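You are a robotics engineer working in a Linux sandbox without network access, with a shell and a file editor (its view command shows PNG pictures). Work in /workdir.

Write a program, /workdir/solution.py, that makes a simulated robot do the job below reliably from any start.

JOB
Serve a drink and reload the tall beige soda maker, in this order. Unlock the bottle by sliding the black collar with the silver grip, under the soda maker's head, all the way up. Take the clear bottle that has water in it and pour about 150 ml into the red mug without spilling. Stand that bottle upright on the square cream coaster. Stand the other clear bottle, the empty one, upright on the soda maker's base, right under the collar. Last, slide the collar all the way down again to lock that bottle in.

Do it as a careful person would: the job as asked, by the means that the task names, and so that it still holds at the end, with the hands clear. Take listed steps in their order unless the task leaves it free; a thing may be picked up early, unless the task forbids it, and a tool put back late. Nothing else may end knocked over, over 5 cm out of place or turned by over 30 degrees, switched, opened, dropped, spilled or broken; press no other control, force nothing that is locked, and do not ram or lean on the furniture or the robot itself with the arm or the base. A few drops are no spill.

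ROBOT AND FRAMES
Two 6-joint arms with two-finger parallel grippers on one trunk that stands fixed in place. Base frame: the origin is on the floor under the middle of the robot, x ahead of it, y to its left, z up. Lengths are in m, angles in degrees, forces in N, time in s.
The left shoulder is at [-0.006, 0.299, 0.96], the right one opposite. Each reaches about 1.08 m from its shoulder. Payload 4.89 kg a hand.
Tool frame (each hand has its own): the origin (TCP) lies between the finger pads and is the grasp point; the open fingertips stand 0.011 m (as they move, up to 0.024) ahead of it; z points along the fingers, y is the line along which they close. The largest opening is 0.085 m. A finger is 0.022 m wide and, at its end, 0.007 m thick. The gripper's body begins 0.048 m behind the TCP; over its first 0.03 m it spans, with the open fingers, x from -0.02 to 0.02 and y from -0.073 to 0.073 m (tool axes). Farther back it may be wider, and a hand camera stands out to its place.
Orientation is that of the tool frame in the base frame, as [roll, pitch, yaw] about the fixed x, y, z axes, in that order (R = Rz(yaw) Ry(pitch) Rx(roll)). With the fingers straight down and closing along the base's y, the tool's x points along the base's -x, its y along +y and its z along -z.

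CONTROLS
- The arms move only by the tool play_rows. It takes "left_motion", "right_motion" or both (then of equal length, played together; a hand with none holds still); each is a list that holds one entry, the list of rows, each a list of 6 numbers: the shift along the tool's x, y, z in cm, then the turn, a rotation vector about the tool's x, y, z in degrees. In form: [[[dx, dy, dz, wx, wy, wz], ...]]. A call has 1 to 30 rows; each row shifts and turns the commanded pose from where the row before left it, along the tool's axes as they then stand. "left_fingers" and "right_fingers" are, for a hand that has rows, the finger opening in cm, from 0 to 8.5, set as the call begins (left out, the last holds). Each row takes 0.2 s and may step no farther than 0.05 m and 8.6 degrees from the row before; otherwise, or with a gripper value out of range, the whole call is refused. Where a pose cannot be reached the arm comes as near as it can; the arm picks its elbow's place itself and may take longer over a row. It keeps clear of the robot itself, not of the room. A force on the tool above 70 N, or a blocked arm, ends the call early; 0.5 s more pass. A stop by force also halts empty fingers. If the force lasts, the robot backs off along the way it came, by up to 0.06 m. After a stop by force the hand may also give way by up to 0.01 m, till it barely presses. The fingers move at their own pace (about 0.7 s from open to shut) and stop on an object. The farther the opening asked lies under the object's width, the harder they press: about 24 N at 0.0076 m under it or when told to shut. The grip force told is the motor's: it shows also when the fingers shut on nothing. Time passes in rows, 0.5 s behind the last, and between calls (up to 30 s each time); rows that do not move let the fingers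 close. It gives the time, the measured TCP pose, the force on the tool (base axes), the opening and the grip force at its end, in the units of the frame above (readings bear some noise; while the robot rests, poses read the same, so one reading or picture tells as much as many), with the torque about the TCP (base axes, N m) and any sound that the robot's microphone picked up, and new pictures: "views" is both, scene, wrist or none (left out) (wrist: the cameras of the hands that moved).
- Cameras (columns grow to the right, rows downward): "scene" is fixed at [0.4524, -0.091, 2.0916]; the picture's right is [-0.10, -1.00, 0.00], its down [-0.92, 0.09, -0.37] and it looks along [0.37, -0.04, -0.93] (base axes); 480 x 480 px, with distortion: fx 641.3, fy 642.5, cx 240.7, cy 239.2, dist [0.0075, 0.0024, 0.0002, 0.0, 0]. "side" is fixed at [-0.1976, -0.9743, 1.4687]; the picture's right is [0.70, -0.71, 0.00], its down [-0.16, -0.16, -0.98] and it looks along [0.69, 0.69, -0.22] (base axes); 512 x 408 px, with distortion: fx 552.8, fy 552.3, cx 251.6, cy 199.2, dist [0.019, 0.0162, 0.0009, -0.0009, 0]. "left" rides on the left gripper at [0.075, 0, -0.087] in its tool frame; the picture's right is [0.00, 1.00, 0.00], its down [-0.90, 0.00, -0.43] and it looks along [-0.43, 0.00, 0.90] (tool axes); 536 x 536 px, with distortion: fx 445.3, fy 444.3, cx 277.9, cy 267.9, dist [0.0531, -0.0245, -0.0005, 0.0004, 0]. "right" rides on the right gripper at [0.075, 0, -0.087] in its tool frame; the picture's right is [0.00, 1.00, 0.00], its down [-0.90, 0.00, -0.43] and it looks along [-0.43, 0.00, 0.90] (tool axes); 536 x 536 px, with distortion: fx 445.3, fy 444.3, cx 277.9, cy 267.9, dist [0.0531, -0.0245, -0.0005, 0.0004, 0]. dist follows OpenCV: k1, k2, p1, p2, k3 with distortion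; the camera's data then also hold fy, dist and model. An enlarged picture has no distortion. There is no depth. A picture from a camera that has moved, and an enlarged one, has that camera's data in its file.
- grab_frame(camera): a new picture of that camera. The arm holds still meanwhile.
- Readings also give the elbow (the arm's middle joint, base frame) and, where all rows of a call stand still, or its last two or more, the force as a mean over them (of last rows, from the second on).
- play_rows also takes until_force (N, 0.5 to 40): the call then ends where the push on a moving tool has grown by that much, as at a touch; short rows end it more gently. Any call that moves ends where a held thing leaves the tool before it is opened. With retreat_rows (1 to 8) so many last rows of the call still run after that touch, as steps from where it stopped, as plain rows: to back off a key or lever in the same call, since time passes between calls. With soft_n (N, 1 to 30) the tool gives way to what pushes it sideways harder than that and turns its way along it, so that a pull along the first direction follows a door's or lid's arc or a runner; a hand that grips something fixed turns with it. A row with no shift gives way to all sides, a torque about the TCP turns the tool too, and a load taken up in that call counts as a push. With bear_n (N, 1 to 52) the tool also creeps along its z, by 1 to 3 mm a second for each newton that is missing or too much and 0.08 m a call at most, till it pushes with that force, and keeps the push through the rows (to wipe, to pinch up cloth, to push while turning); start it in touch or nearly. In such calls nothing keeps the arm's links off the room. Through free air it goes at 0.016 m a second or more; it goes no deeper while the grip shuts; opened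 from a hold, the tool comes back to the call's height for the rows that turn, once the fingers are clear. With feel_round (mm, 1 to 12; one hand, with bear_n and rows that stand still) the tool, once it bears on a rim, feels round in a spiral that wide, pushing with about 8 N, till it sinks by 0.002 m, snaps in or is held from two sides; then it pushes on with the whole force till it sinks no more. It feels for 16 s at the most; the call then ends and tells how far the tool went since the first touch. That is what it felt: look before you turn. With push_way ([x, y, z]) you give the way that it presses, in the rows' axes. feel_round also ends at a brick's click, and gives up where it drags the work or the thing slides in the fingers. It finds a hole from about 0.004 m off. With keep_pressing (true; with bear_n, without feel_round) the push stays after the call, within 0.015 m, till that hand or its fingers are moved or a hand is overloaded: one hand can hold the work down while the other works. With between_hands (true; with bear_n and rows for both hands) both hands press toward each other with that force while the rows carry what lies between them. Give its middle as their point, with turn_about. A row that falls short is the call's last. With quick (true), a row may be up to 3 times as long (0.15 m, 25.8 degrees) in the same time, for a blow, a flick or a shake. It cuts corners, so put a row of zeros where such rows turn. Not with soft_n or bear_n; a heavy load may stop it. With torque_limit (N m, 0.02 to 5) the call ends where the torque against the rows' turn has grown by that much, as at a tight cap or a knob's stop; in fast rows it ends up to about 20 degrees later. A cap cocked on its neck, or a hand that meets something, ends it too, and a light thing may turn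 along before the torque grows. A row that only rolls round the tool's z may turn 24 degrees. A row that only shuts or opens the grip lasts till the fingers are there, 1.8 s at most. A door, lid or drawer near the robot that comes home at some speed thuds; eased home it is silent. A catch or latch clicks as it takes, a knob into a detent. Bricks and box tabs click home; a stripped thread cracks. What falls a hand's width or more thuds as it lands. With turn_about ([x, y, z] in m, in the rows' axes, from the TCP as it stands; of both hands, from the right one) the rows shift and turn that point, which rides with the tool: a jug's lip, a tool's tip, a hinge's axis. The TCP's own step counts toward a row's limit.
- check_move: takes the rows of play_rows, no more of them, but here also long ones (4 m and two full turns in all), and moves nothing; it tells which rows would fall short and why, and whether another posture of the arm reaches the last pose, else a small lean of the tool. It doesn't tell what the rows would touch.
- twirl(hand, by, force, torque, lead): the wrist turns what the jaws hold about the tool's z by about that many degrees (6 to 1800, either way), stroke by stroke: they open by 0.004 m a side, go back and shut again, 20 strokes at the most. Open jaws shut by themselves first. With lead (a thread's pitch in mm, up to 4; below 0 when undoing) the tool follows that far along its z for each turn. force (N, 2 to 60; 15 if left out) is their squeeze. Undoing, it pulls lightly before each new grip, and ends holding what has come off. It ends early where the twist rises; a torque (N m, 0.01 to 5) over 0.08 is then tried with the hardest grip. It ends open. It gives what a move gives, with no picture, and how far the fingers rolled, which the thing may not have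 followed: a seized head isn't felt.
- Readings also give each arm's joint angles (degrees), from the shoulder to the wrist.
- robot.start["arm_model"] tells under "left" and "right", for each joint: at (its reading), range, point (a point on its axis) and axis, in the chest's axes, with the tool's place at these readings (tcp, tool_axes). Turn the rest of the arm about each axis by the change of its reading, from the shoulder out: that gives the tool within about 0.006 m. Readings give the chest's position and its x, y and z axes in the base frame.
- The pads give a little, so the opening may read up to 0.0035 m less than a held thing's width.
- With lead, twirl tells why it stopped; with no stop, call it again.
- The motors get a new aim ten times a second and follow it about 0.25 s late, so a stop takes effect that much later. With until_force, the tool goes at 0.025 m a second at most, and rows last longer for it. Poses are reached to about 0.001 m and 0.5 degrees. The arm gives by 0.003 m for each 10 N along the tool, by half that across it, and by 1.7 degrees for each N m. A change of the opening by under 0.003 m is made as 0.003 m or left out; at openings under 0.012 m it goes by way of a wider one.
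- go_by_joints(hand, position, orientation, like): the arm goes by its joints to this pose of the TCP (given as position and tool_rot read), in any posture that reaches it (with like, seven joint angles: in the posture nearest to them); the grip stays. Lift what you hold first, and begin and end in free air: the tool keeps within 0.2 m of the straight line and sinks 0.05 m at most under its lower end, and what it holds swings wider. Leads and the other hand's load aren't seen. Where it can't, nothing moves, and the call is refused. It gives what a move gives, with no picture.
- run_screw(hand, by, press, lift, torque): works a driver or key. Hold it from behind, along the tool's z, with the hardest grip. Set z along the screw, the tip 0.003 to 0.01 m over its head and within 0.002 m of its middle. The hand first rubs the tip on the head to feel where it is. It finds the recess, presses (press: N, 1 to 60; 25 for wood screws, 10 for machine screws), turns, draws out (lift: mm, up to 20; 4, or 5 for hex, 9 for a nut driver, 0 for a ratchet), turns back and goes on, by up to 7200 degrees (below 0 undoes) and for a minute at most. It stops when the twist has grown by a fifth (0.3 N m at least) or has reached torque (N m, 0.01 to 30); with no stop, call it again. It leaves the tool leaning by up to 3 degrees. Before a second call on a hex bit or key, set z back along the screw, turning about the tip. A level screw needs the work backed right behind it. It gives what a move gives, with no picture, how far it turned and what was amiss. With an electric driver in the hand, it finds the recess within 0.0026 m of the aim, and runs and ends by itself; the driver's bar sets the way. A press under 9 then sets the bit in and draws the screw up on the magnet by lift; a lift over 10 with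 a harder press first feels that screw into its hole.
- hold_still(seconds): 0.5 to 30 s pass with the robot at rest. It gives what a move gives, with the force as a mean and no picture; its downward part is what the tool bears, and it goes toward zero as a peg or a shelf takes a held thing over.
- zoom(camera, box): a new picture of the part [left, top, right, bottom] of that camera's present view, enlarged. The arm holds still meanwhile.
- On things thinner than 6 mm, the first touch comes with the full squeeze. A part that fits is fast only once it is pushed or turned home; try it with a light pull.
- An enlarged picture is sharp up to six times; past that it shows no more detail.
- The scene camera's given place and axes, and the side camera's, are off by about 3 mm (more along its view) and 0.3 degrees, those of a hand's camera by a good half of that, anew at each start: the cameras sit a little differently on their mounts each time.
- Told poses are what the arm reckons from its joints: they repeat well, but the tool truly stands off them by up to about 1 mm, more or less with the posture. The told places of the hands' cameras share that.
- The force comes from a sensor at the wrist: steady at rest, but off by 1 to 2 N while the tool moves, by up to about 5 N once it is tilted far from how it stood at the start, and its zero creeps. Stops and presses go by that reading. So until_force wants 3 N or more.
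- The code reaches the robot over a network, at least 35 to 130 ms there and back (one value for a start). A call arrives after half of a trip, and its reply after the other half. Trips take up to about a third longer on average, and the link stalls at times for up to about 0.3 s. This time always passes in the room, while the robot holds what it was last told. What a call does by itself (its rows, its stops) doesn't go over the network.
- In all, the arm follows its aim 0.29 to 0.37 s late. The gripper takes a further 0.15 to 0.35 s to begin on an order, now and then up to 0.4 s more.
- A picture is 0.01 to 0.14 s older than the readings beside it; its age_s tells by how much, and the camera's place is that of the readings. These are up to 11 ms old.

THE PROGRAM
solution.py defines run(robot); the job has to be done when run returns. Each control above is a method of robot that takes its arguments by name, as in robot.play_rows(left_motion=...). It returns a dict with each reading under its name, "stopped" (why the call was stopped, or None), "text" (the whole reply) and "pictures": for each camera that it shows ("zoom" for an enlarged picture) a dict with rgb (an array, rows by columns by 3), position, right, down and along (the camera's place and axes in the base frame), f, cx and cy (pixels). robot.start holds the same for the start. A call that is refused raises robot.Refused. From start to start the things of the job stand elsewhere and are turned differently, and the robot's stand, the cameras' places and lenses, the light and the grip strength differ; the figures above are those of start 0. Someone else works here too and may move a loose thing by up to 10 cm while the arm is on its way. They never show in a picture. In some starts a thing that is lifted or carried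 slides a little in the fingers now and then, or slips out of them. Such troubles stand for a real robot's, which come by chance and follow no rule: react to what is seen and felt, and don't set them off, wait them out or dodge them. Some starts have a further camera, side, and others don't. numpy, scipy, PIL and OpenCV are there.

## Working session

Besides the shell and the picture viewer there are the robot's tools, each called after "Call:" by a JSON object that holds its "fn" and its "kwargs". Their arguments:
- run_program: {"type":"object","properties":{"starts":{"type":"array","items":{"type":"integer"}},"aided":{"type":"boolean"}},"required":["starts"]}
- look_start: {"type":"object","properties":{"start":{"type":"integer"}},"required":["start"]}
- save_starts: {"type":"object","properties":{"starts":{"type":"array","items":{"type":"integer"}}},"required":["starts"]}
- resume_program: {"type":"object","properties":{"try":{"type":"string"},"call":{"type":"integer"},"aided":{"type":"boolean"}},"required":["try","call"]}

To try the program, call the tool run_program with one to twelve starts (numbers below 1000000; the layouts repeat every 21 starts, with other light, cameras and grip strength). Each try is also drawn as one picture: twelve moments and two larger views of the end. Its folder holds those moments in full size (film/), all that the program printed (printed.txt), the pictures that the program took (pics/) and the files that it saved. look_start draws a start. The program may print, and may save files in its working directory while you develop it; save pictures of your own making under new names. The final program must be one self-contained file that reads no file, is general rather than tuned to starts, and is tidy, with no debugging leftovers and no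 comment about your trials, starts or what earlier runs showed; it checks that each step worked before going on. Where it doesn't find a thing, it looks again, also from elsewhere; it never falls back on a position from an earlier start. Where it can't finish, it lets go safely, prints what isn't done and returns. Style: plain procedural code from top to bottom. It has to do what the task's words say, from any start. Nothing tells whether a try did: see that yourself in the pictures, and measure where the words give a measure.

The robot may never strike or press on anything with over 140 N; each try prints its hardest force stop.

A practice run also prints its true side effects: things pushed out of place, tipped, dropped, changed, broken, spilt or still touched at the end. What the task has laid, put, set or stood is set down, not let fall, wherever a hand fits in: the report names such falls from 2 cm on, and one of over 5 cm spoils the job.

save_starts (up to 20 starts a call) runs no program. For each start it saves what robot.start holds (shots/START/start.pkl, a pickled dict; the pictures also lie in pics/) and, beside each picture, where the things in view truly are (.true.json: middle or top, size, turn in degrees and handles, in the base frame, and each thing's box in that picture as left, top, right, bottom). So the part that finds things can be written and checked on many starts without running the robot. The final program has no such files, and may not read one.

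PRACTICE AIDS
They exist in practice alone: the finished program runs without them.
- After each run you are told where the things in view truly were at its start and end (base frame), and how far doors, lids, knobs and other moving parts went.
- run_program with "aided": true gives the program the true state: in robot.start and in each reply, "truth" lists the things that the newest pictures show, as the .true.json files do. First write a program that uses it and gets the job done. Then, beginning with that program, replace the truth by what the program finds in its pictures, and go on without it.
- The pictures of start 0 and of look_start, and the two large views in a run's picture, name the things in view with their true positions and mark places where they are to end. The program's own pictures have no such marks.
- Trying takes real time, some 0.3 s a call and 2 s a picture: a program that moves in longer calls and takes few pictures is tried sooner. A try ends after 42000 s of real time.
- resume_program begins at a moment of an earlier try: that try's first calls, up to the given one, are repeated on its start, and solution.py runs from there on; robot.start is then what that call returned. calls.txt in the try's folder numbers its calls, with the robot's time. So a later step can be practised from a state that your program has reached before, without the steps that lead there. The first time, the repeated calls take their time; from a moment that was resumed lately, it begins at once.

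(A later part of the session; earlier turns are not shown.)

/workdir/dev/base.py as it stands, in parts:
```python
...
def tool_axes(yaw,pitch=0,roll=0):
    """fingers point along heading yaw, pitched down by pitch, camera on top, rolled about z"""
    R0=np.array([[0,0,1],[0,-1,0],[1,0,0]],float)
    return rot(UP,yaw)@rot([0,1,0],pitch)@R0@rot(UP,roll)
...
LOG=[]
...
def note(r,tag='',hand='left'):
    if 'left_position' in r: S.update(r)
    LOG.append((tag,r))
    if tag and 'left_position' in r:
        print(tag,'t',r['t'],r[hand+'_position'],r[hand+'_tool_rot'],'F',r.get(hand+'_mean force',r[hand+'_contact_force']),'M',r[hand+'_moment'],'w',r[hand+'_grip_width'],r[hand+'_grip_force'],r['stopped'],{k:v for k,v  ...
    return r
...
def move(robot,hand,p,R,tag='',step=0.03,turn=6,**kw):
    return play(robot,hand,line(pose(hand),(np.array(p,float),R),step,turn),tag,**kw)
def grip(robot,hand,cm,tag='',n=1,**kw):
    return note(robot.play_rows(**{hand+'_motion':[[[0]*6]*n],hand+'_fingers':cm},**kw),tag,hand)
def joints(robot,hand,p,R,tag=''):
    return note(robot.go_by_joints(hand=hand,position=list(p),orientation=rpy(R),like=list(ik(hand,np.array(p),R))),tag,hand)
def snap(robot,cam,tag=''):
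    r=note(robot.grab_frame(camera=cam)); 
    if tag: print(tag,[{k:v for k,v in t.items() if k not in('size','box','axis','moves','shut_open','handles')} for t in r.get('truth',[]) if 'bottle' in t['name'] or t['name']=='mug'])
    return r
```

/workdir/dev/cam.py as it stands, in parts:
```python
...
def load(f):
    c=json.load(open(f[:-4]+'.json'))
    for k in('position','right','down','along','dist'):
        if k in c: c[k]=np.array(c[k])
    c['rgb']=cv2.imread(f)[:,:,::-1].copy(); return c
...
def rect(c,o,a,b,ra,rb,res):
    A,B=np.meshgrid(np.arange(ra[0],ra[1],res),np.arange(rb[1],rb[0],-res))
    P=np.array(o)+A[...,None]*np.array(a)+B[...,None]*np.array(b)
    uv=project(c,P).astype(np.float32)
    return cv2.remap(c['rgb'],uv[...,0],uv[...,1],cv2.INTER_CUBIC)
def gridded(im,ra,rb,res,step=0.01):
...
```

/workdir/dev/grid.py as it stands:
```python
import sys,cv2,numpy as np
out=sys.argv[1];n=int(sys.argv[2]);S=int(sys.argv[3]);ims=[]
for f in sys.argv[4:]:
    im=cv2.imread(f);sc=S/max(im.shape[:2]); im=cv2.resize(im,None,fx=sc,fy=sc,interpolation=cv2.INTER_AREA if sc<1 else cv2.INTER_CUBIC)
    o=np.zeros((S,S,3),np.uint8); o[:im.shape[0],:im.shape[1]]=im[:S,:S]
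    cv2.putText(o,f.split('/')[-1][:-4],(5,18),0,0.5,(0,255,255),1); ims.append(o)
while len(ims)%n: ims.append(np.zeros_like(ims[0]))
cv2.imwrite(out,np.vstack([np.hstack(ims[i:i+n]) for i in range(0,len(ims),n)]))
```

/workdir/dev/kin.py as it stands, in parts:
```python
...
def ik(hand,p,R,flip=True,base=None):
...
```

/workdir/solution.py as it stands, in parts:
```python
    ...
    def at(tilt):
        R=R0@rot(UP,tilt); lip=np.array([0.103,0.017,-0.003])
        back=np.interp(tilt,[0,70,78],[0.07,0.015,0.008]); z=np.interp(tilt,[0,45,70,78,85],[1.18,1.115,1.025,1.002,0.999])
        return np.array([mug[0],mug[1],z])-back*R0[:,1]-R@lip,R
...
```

View /workdir/dev/g.png

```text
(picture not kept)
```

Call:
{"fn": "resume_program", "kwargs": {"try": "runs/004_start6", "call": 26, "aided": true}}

```text
start 6: the program ran to its end; ended at 88 s after 20 calls; force stops 0; side effects: soda bottle is still touched; picture: runs/006_start6/film.png
truly, at the start (base frame, m): bottle collar middle [0.968, 0.097, 1.159], slid to 0.046 (shut 0.0, open 0.046); soda bottle middle [0.985, 0.097, 1.031], turned 0.0 degrees; mug middle [0.764, -0.028, 0.942], turned -150.0 degrees; transfer coaster middle [0.703, 0.142, 0.902], turned 111.0 degrees; soda bottle middle [0.93, -0.114, 1.011], turned 86.0 degrees; soda maker seat top [0.985, 0.097, 0.921], turned -90.0 degrees
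truly, at the end (base frame, m): bottle collar middle [0.963, 0.097, 1.205], slid to 0.0 (shut 0.0, open 0.046); soda bottle middle [0.778, 0.058, 1.069], turned -10.0 degrees; mug middle [0.764, -0.029, 0.942], turned -151.0 degrees; transfer coaster middle [0.703, 0.142, 0.902], turned 111.0 degrees; soda bottle middle [0.93, -0.114, 1.011], turned 86.0 degrees; soda maker seat top [0.98, 0.097, 0.921], turned -90.0 degrees; soda maker middle [1.025, 0.097, 1.1], turned -90.0 degrees; soda maker gas key middle [0.995, 0.097, 1.304], slid to -0.0 (shut 0.0, open 0.008); baking counter first fourth drawer middle [0.845, -0.075, 0.736], slid to 0.0 (shut 0.0, open 0.432); glass middle [1.005, -0.3, 0.958], turned 0.0 degrees; citrus press lever middle [1.012, -0.3, 1.208], turned to -0.0 degrees (shut 0.0, open 60.0)
truly, parts that move: bottle collar slides from 0 (shut) to 46 (open) mm: 46 at the start, 0 to 46 on the way, 0 at the end; soda maker gas key slides from 0 (shut) to 8 (open) mm: -0 at the start, -0 to -0 on the way, -0 at the end; baking counter first fourth drawer slides from 0 (shut) to 432 (open) mm: 0 at the start, 0 to 0 on the way, 0 at the end; citrus press lever turns from 0 (shut) to 60 (open) degrees: -0 at the start, -0 to -0 on the way, -0 at the end
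over t 55.6 [0.7815, 0.0572, 1.0773] [-81.5, -89.9, -108.4] F [1.1, 2.0, -5.9] M [0.15, -0.06, -0.13] w 0.0759 35.7 None {}
solution.py:96: UserWarning: Gimbal lock detected. Setting third angle to zero since it is not possible to uniquely determine all angles.
  joints(robot,'right',[0.58,-0.1,1.06],tool_axes(25,0),'right')
right t 59.9 [0.5799, -0.1003, 1.0597] [85.0, -89.9, 120.0] F [-2.0, 1.2, 0.2] M [0.07, 0.05, -0.31] w 0.0851 0.1 None {}
up [{'name': 'bottle collar', 'centre': [0.963, 0.097, 1.205], 'now': 0.0}, {'name': 'soda bottle', 'centre': [0.778, 0.057, 1.068], 'yaw': -10.0, 'tilt': 0, 'foot_top_z': [0.957, 1.18]}, {'name': 'mug', 'centre': [0.764, -0.029, 0.943], 'yaw': -151.0, 'tilt': 0, 'foot_top_z': [0.9, 0.985]}, {'name': 'soda bottle', 'centre': [0.93, -0.114, 1.011], 'yaw': 86.0, 'tilt': 0, 'foot_top_z': [0.9, 1.123]}]
72 68.5 [0.82, 0.39, -6.25] [-0.23, 0.0, -0.13] tilt 72.10 [0.7878, 0.0859, 1.0036]
87 72.6 [0.67, 0.41, -5.89] [-0.13, -0.06, -0.13] tilt 87.10 [0.7861, 0.082, 1.0112]
87 73.9 [0.68, 0.4, -5.5] [-0.12, -0.09, -0.11] tilt 87.10 [0.7861, 0.082, 1.0112]
87 75.2 [0.69, 0.4, -5.26] [-0.12, -0.07, -0.09] tilt 87.10 [0.7861, 0.082, 1.0112]
87 76.5 [0.69, 0.44, -5.13] [-0.11, -0.05, -0.11] tilt 87.10 [0.7861, 0.082, 1.0113]
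70 81.8 [0.64, 0.1, -4.38] [-0.16, 0.01, -0.09] tilt 70.00 [0.7874, 0.087, 1.0051]
```

```bash
cd /workdir; ls runs; P=runs/006_start6/pics; python3 dev/grid.py dev/g.png 4 480 $(ls $P/*_right.png $P/*_left.png | grep -v /000_ | tail -8)
```

```text
003_start6
004_start6
005_start6
006_start6
```

View /workdir/dev/g.png

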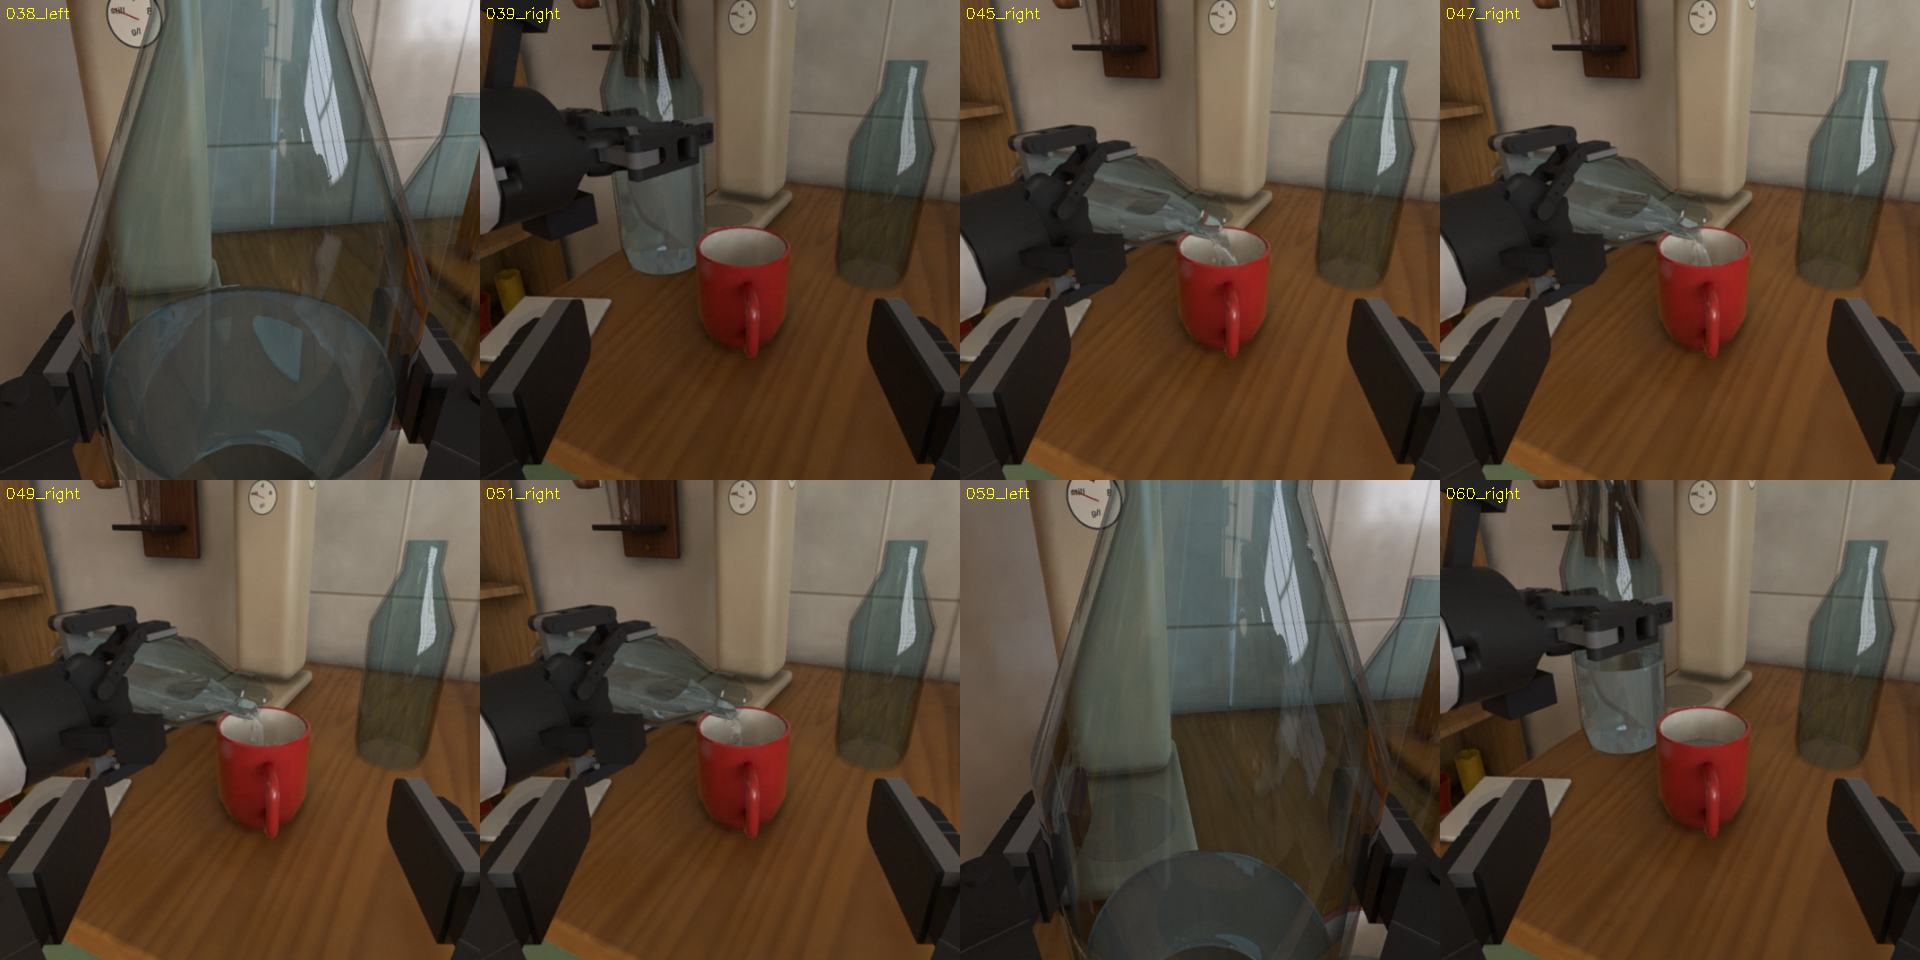

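```bash
cd /workdir; cat dev/base.py > solution.py; cat >> solution.py <<'E'
def run(robot):
    note(robot.start)
    joints(robot,'left',[0.42,0.22,1.40],tool_axes(-20,18),'L')
    joints(robot,'right',[0.42,-0.30,1.40],tool_axes(15,18),'R')
    snap(robot,'left');snap(robot,'right');snap(robot,'scene')
    move(robot,'left',[0.72,0.2,1.25],tool_axes(0,0),'L',step=0.045,turn=8)
    move(robot,'right',[0.58,-0.2,1.25],tool_axes(90,-10),'R',step=0.045,turn=8)
    snap(robot,'right')
    move(robot,'left',[0.72,0.2,1.25],tool_axes(0,0,90),'L',step=0.045,turn=8)
    snap(robot,'right')
    grip(robot,'left',1.0)
    snap(robot,'right')
    move(robot,'left',[0.42,0.22,1.40],tool_axes(-20,18),'L',step=0.045,turn=8,fingers=8.5)
    move(robot,'right',[0.72,-0.25,1.25],tool_axes(50,0),'R',step=0.045,turn=8)
    snap(robot,'right')
    pickle.dump(LOG,open('log.pkl','wb'))
E
```

```text
(no output)
```

Call:
{"fn": "run_program", "kwargs": {"starts": [19], "aided": true}}

```text
start 19: the program crashed; ended at 4 s after 1 calls; force stops 0; side effects: none; picture: runs/007_start19/film.png
truly, at the start (base frame, m): bottle collar middle [0.968, 0.007, 1.159], slid to 0.046 (shut 0.0, open 0.046); soda bottle middle [0.985, 0.007, 1.031], turned 0.0 degrees; mug middle [0.789, -0.284, 0.942], turned 154.0 degrees; transfer coaster middle [0.841, 0.069, 0.902], turned 4.0 degrees; soda bottle middle [0.985, -0.118, 1.011], turned 0.0 degrees; soda maker seat top [0.985, 0.007, 0.921], turned -90.0 degrees
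truly, at the end (base frame, m): bottle collar middle [0.968, 0.007, 1.159], slid to 0.046 (shut 0.0, open 0.046); soda bottle middle [0.985, 0.007, 1.031], turned 0.0 degrees; mug middle [0.789, -0.284, 0.942], turned 154.0 degrees; transfer coaster middle [0.841, 0.069, 0.902], turned 4.0 degrees; soda bottle middle [0.985, -0.118, 1.011], turned 0.0 degrees; soda maker seat top [0.985, 0.007, 0.921], turned -90.0 degrees
truly, parts that move: bottle collar slides from 0 (shut) to 46 (open) mm: 46 at the start, 46 to 46 on the way, 46 at the end
L t 4.0 [0.4193, 0.2201, 1.3996] [179.7, -71.8, -20.0] F [1.7, -2.4, 0.1] M [0.14, 0.1, 0.23] w 0.0851 0.1 None {}
Traceback (most recent call last):
  File "solution.py", line 85, in run
    joints(robot,'right',[0.42,-0.30,1.40],tool_axes(15,18),'R')
    ~~~~~~^^^^^^^^^^^^^^^^^^^^^^^^^^^^^^^^^^^^^^^^^^^^^^^^^^^^^^
  File "solution.py", line 77, in joints
    return note(robot.go_by_joints(hand=hand,position=list(p),orientation=rpy(R),like=list(ik(hand,np.array(p),R))),tag,hand)
                                                                                      ~~~~^^^^^^^^^^^^^^^^^^^^^^^^
TypeError: 'NoneType' object is not iterable
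```

```bash
cd /workdir; sed -i 's/\[0.42,0.22,1.40\],tool_axes(-20,18)/[0.46,0.17,1.40],tool_axes(-15,20)/; s/\[0.42,-0.30,1.40\],tool_axes(15,18)/[0.46,-0.2,1.40],tool_axes(0,20)/' solution.py; python3 - <<'E'
import sys; sys.path.insert(0,'dev')
from kin import *
for h,p,R in [('left',[0.46,0.17,1.40],tool_axes(-15,20)),('right',[0.46,-0.2,1.40],tool_axes(0,20)),('right',[0.58,-0.2,1.25],tool_axes(90,-10)),('right',[0.72,-0.25,1.25],tool_axes(50,0))]: print(ik(h,np.array(p),R))
E
```

```text
[ 16.00741554 -10.512546     0.          70.02695842 -50.48843434
 -90.94665524   0.34458776]
[  23.25081542   -7.83945348    0.           68.05665245  -51.39343575
 -111.77422905    8.35973893]
[-16.94182034  19.25324921   0.         108.27888563 186.35392476
 -19.59816016 150.31481745]
[-17.14420558  12.95949741   0.          80.57619401   3.53569142
 -22.85579442   0.        ]
```

```bash
cd /workdir; sed -i 's/\[0.58,-0.2,1.25\],tool_axes(90,-10)/[0.52,-0.17,1.2],tool_axes(45,-15)/; s/\[0.72,0.2,1.25\],tool_axes(0,0/[0.78,0.08,1.25],tool_axes(-10,0/g' solution.py; python3 - <<'E'
import sys; sys.path.insert(0,'dev')
from kin import *
for h,p,R in [('right',[0.52,-0.17,1.2],tool_axes(45,-15)),('left',[0.78,0.08,1.25],tool_axes(-10,0))]: print(ik(h,np.array(p),R))
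E
sed -i 's/\[0.52,-0.17,1.2\],tool_axes(45,-15)/[0.6,-0.25,1.2],tool_axes(50,-15)/' solution.py;  python3 - <<'E'
import sys; sys.path.insert(0,'/workdir/dev')
from kin import *
print(ik('right',np.array([0.6,-0.25,1.2]),tool_axes(50,-15)))
E
```

```text
[ -9.87529648 -18.42867677   0.         128.60233699  45.14546448
 -37.81146076  20.19982773]
[ 18.056944    21.87384336   0.          68.76968569   0.64352906
 -98.056944     0.        ]
[-21.43626588  -7.10037216   0.         122.4557765   65.44126237
 -23.69911381  37.62067004]
```

```bash
cd /workdir; sed -i 's/\[0.6,-0.25,1.2\],tool_axes(50,-15)/[0.55,-0.2,1.25],tool_axes(48,0)/' solution.py;  python3 - <<'E'
import sys; sys.path.insert(0,'/workdir/dev')
from kin import *
print(ik('right',np.array([0.55,-0.2,1.25]),tool_axes(48,0)))
E
```

```text
[-16.93879083 -12.0917209    0.         105.83186568   3.74014478
 -25.06120917   0.        ]
```

Call:
{"fn": "run_program", "kwargs": {"starts": [19], "aided": true}}

```text
start 19: the program ran to its end; ended at 29 s after 15 calls; force stops 0; side effects: none; picture: runs/008_start19/film.png
truly, at the start (base frame, m): bottle collar middle [0.968, 0.007, 1.159], slid to 0.046 (shut 0.0, open 0.046); soda bottle middle [0.985, 0.007, 1.031], turned 0.0 degrees; mug middle [0.789, -0.284, 0.942], turned 154.0 degrees; transfer coaster middle [0.841, 0.069, 0.902], turned 4.0 degrees; soda bottle middle [0.985, -0.118, 1.011], turned 0.0 degrees; soda maker seat top [0.985, 0.007, 0.921], turned -90.0 degrees
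truly, at the end (base frame, m): bottle collar middle [0.968, 0.007, 1.159], slid to 0.046 (shut 0.0, open 0.046); soda bottle middle [0.985, 0.007, 1.031], turned 0.0 degrees; mug middle [0.789, -0.284, 0.942], turned 154.0 degrees; transfer coaster middle [0.841, 0.069, 0.902], turned 4.0 degrees; soda bottle middle [0.985, -0.118, 1.011], turned 0.0 degrees; soda maker seat top [0.985, 0.007, 0.921], turned -90.0 degrees; citrus press lever middle [1.012, -0.25, 1.208], turned to -0.0 degrees (shut 0.0, open 60.0); soda maker gas key middle [1.0, 0.007, 1.304], slid to -0.0 (shut 0.0, open 0.008); glass middle [1.005, -0.25, 0.958], turned 0.0 degrees; orange half middle [0.93, -0.375, 0.919], turned 0.0 degrees; citrus press middle [1.005, -0.25, 1.022], turned -90.0 degrees
truly, parts that move: bottle collar slides from 0 (shut) to 46 (open) mm: 46 at the start, 46 to 46 on the way, 46 at the end; soda maker gas key slides from 0 (shut) to 8 (open) mm: -0 at the start, -0 to -0 on the way, -0 at the end; citrus press lever turns from 0 (shut) to 60 (open) degrees: -0 at the start, -0 to -0 on the way, -0 at the end
L t 4.5 [0.4601, 0.1699, 1.4002] [-180.0, -70.0, -15.1] F [1.5, -2.1, 0.6] M [0.13, 0.17, 0.2] w 0.0851 0.1 None {}
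R t 9.3 [0.46, -0.1996, 1.3999] [-179.6, -69.9, -0.2] F [-3.8, 1.4, -1.1] M [-0.1, -0.37, -0.15] w 0.0851 0.0 None {}
L t 13.1 [0.781, 0.08, 1.2505] [80.7, -90.0, 89.3] F [1.2, -3.0, 0.5] M [0.03, 0.13, 0.37] w 0.0851 0.1 None {}
R t 15.9 [0.5499, -0.2006, 1.2504] [118.2, -89.6, 109.6] F [-2.6, -0.2, -0.7] M [0.04, -0.09, -0.14] w 0.0851 0.1 None {}
L t 20.2 [0.7799, 0.08, 1.25] [-89.9, 0.0, -99.7] F [1.6, -3.0, -0.2] M [0.02, 0.03, 0.36] w 0.0851 0.0 None {}
L t 26.6 [0.4603, 0.1707, 1.4001] [179.6, -69.8, -14.7] F [1.7, -2.1, 0.2] M [0.14, 0.13, 0.2] w 0.0851 0.1 None {}
R t 28.5 [0.7209, -0.2495, 1.2493] [-32.7, -89.8, -97.1] F [-2.1, -0.3, -0.3] M [-0.01, -0.07, -0.1] w 0.0851 0.1 None {}
```

```bash
cd /workdir; P=runs/008_start19/pics; ls $P/*.png | tr '\n' ' '; python3 dev/grid.py dev/g.png 4 500 $(ls $P/*.png | grep -v /000_)
```

```text
runs/008_start19/pics/000_left.png runs/008_start19/pics/000_right.png runs/008_start19/pics/000_scene.png runs/008_start19/pics/000_side.png runs/008_start19/pics/004_left.png runs/008_start19/pics/005_right.png runs/008_start19/pics/006_scene.png runs/008_start19/pics/010_right.png runs/008_start19/pics/012_right.png runs/008_start19/pics/015_right.png runs/008_start19/pics/019_right.png 
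```

View /workdir/dev/g.png

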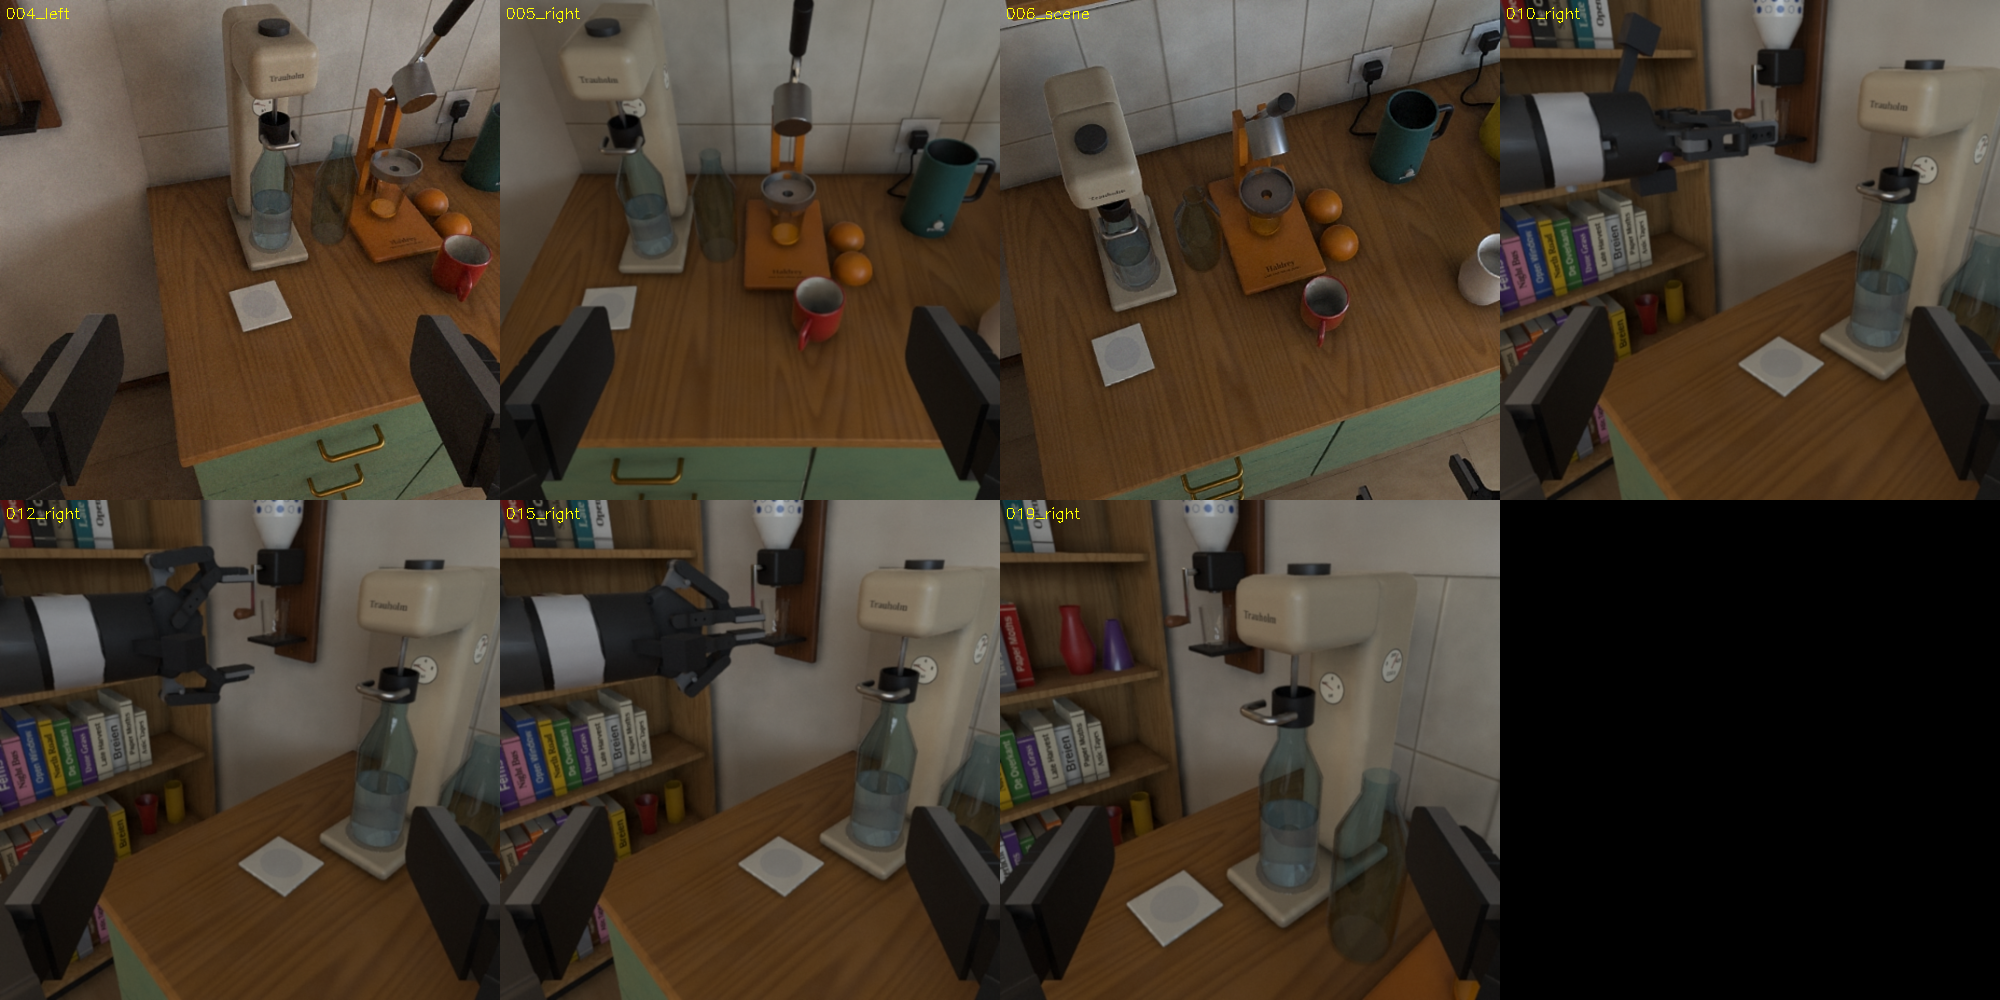

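```bash
cd /workdir; cat > dev/t1.py <<'E'
import sys; sys.path.insert(0,'dev')
from cam import *
from kin import *
P='runs/008_start19/pics/'
z=tool_axes(-10)[:,2]
ra,rb=(-.24,.04),(-.11,.13)
g=lambda im:(255*(im/255.)**0.55).astype(np.uint8)
ims=[gridded(g(rect(load(P+f),[0.78,0.08,1.25],z,[0,0,1],ra,rb,0.00045)),ra,rb,0.00045) for f in('010_right.png','012_right.png','015_right.png')]
top=np.hstack(ims)
ra,rb=(-.14,.23),(0.88,1.33)
a=gridded(g(rect(load(P+'019_right.png'),[0.985,0.007-0.048,0],[1,0,0],[0,0,1],ra,rb,0.0006)),ra,rb,0.0006)
ra,rb=(-.36,.12),(-0.2,0.25)
b=gridded(g(rect(load(P+'006_scene.png'),[0.985,0.007,0.92],[0,-1,0],[1,0,0],(-.12,.36),rb,0.0006)),(-.12,.36),rb,0.0006)
h=min(len(a),len(b));bot=np.hstack([a[:h],b[:h]]);W=max(top.shape[1],bot.shape[1])
pad=lambda i:np.pad(i,((0,0),(0,W-i.shape[1]),(0,0)))
cv2.imwrite('dev/g.png',np.vstack([pad(top),pad(bot)]))
E
python3 dev/t1.py
```

```text
(no output)
```

View /workdir/dev/g.png

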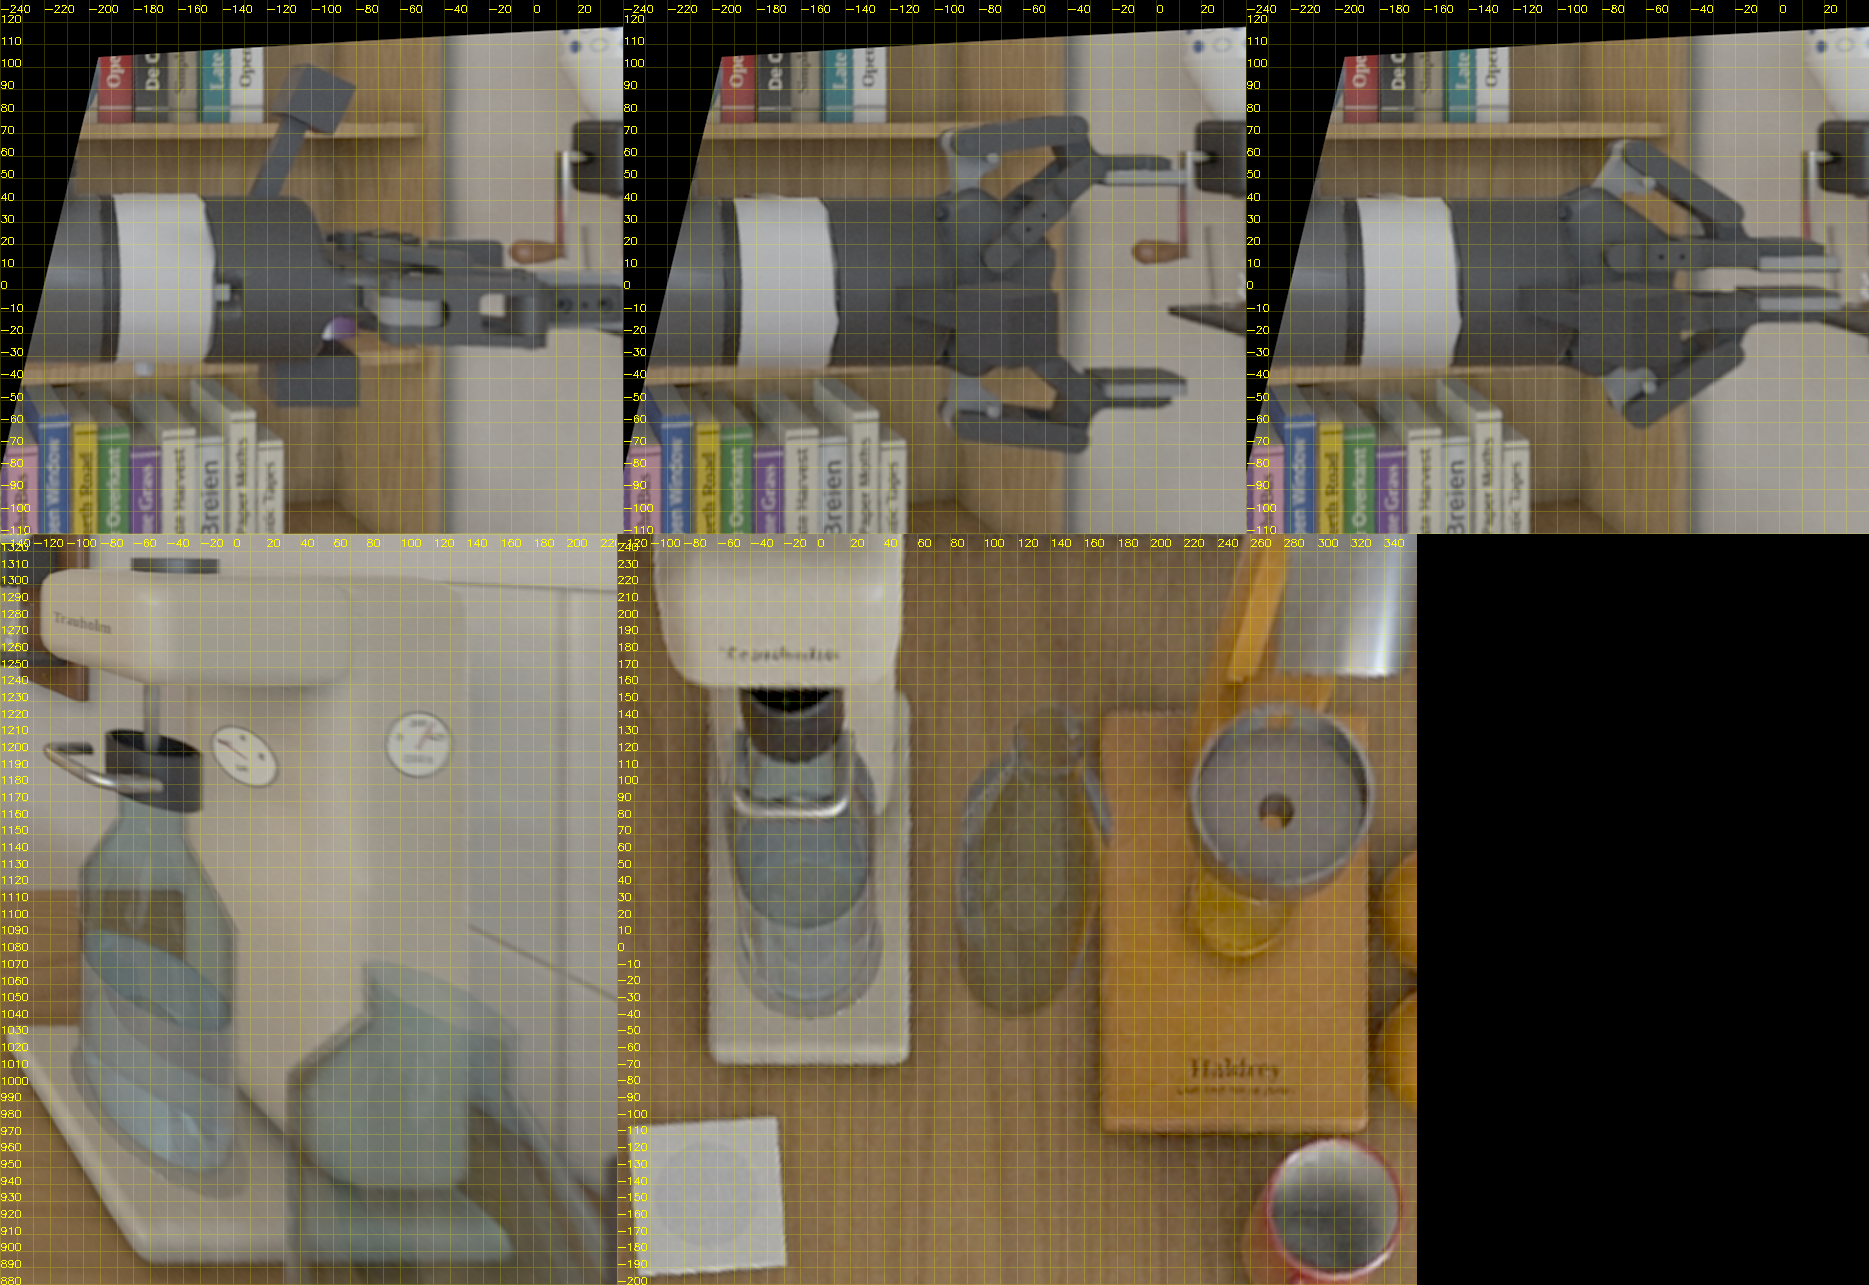

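```bash
cd /workdir; df -h . | tail -1; cat dev/base.py > solution.py; cat >> solution.py <<'E'
def run(robot):
    note(robot.start)
    joints(robot,'left',[0.46,0.17,1.40],tool_axes(-15,20))
    joints(robot,'right',[0.46,-0.2,1.40],tool_axes(0,20))
    T={}
    for c in('left','right','scene'):
        r=note(robot.grab_frame(camera=c))
        for t in r['truth']: T[t['name']+(str(round(t['foot_top_z'][0],2)) if t['name']=='soda bottle' else '')]=t
    seat=np.array(T['soda bottle0.92']['centre']); e=np.array(T['soda bottle0.9']['centre'])
    def look(h,at,yaw,d,z):
        R=tool_axes(yaw); p=np.array([at[0],at[1],z])-d*R[:,2]
        move(robot,h,p,R,step=0.048,turn=8); note(robot.grab_frame(camera=h))
    look('left',seat,-15,0.2,1.2)
    move(robot,'left',[0.46,0.17,1.40],tool_axes(-15,20),step=0.048,turn=8)
    look('right',seat,25,0.22,1.21)
    look('right',e,15,0.17,1.12)
    import json
    json.dump(T,open('truth.json','w'))
E
```

```text
/dev/vda        252G  1.7G   80G   3% /
```

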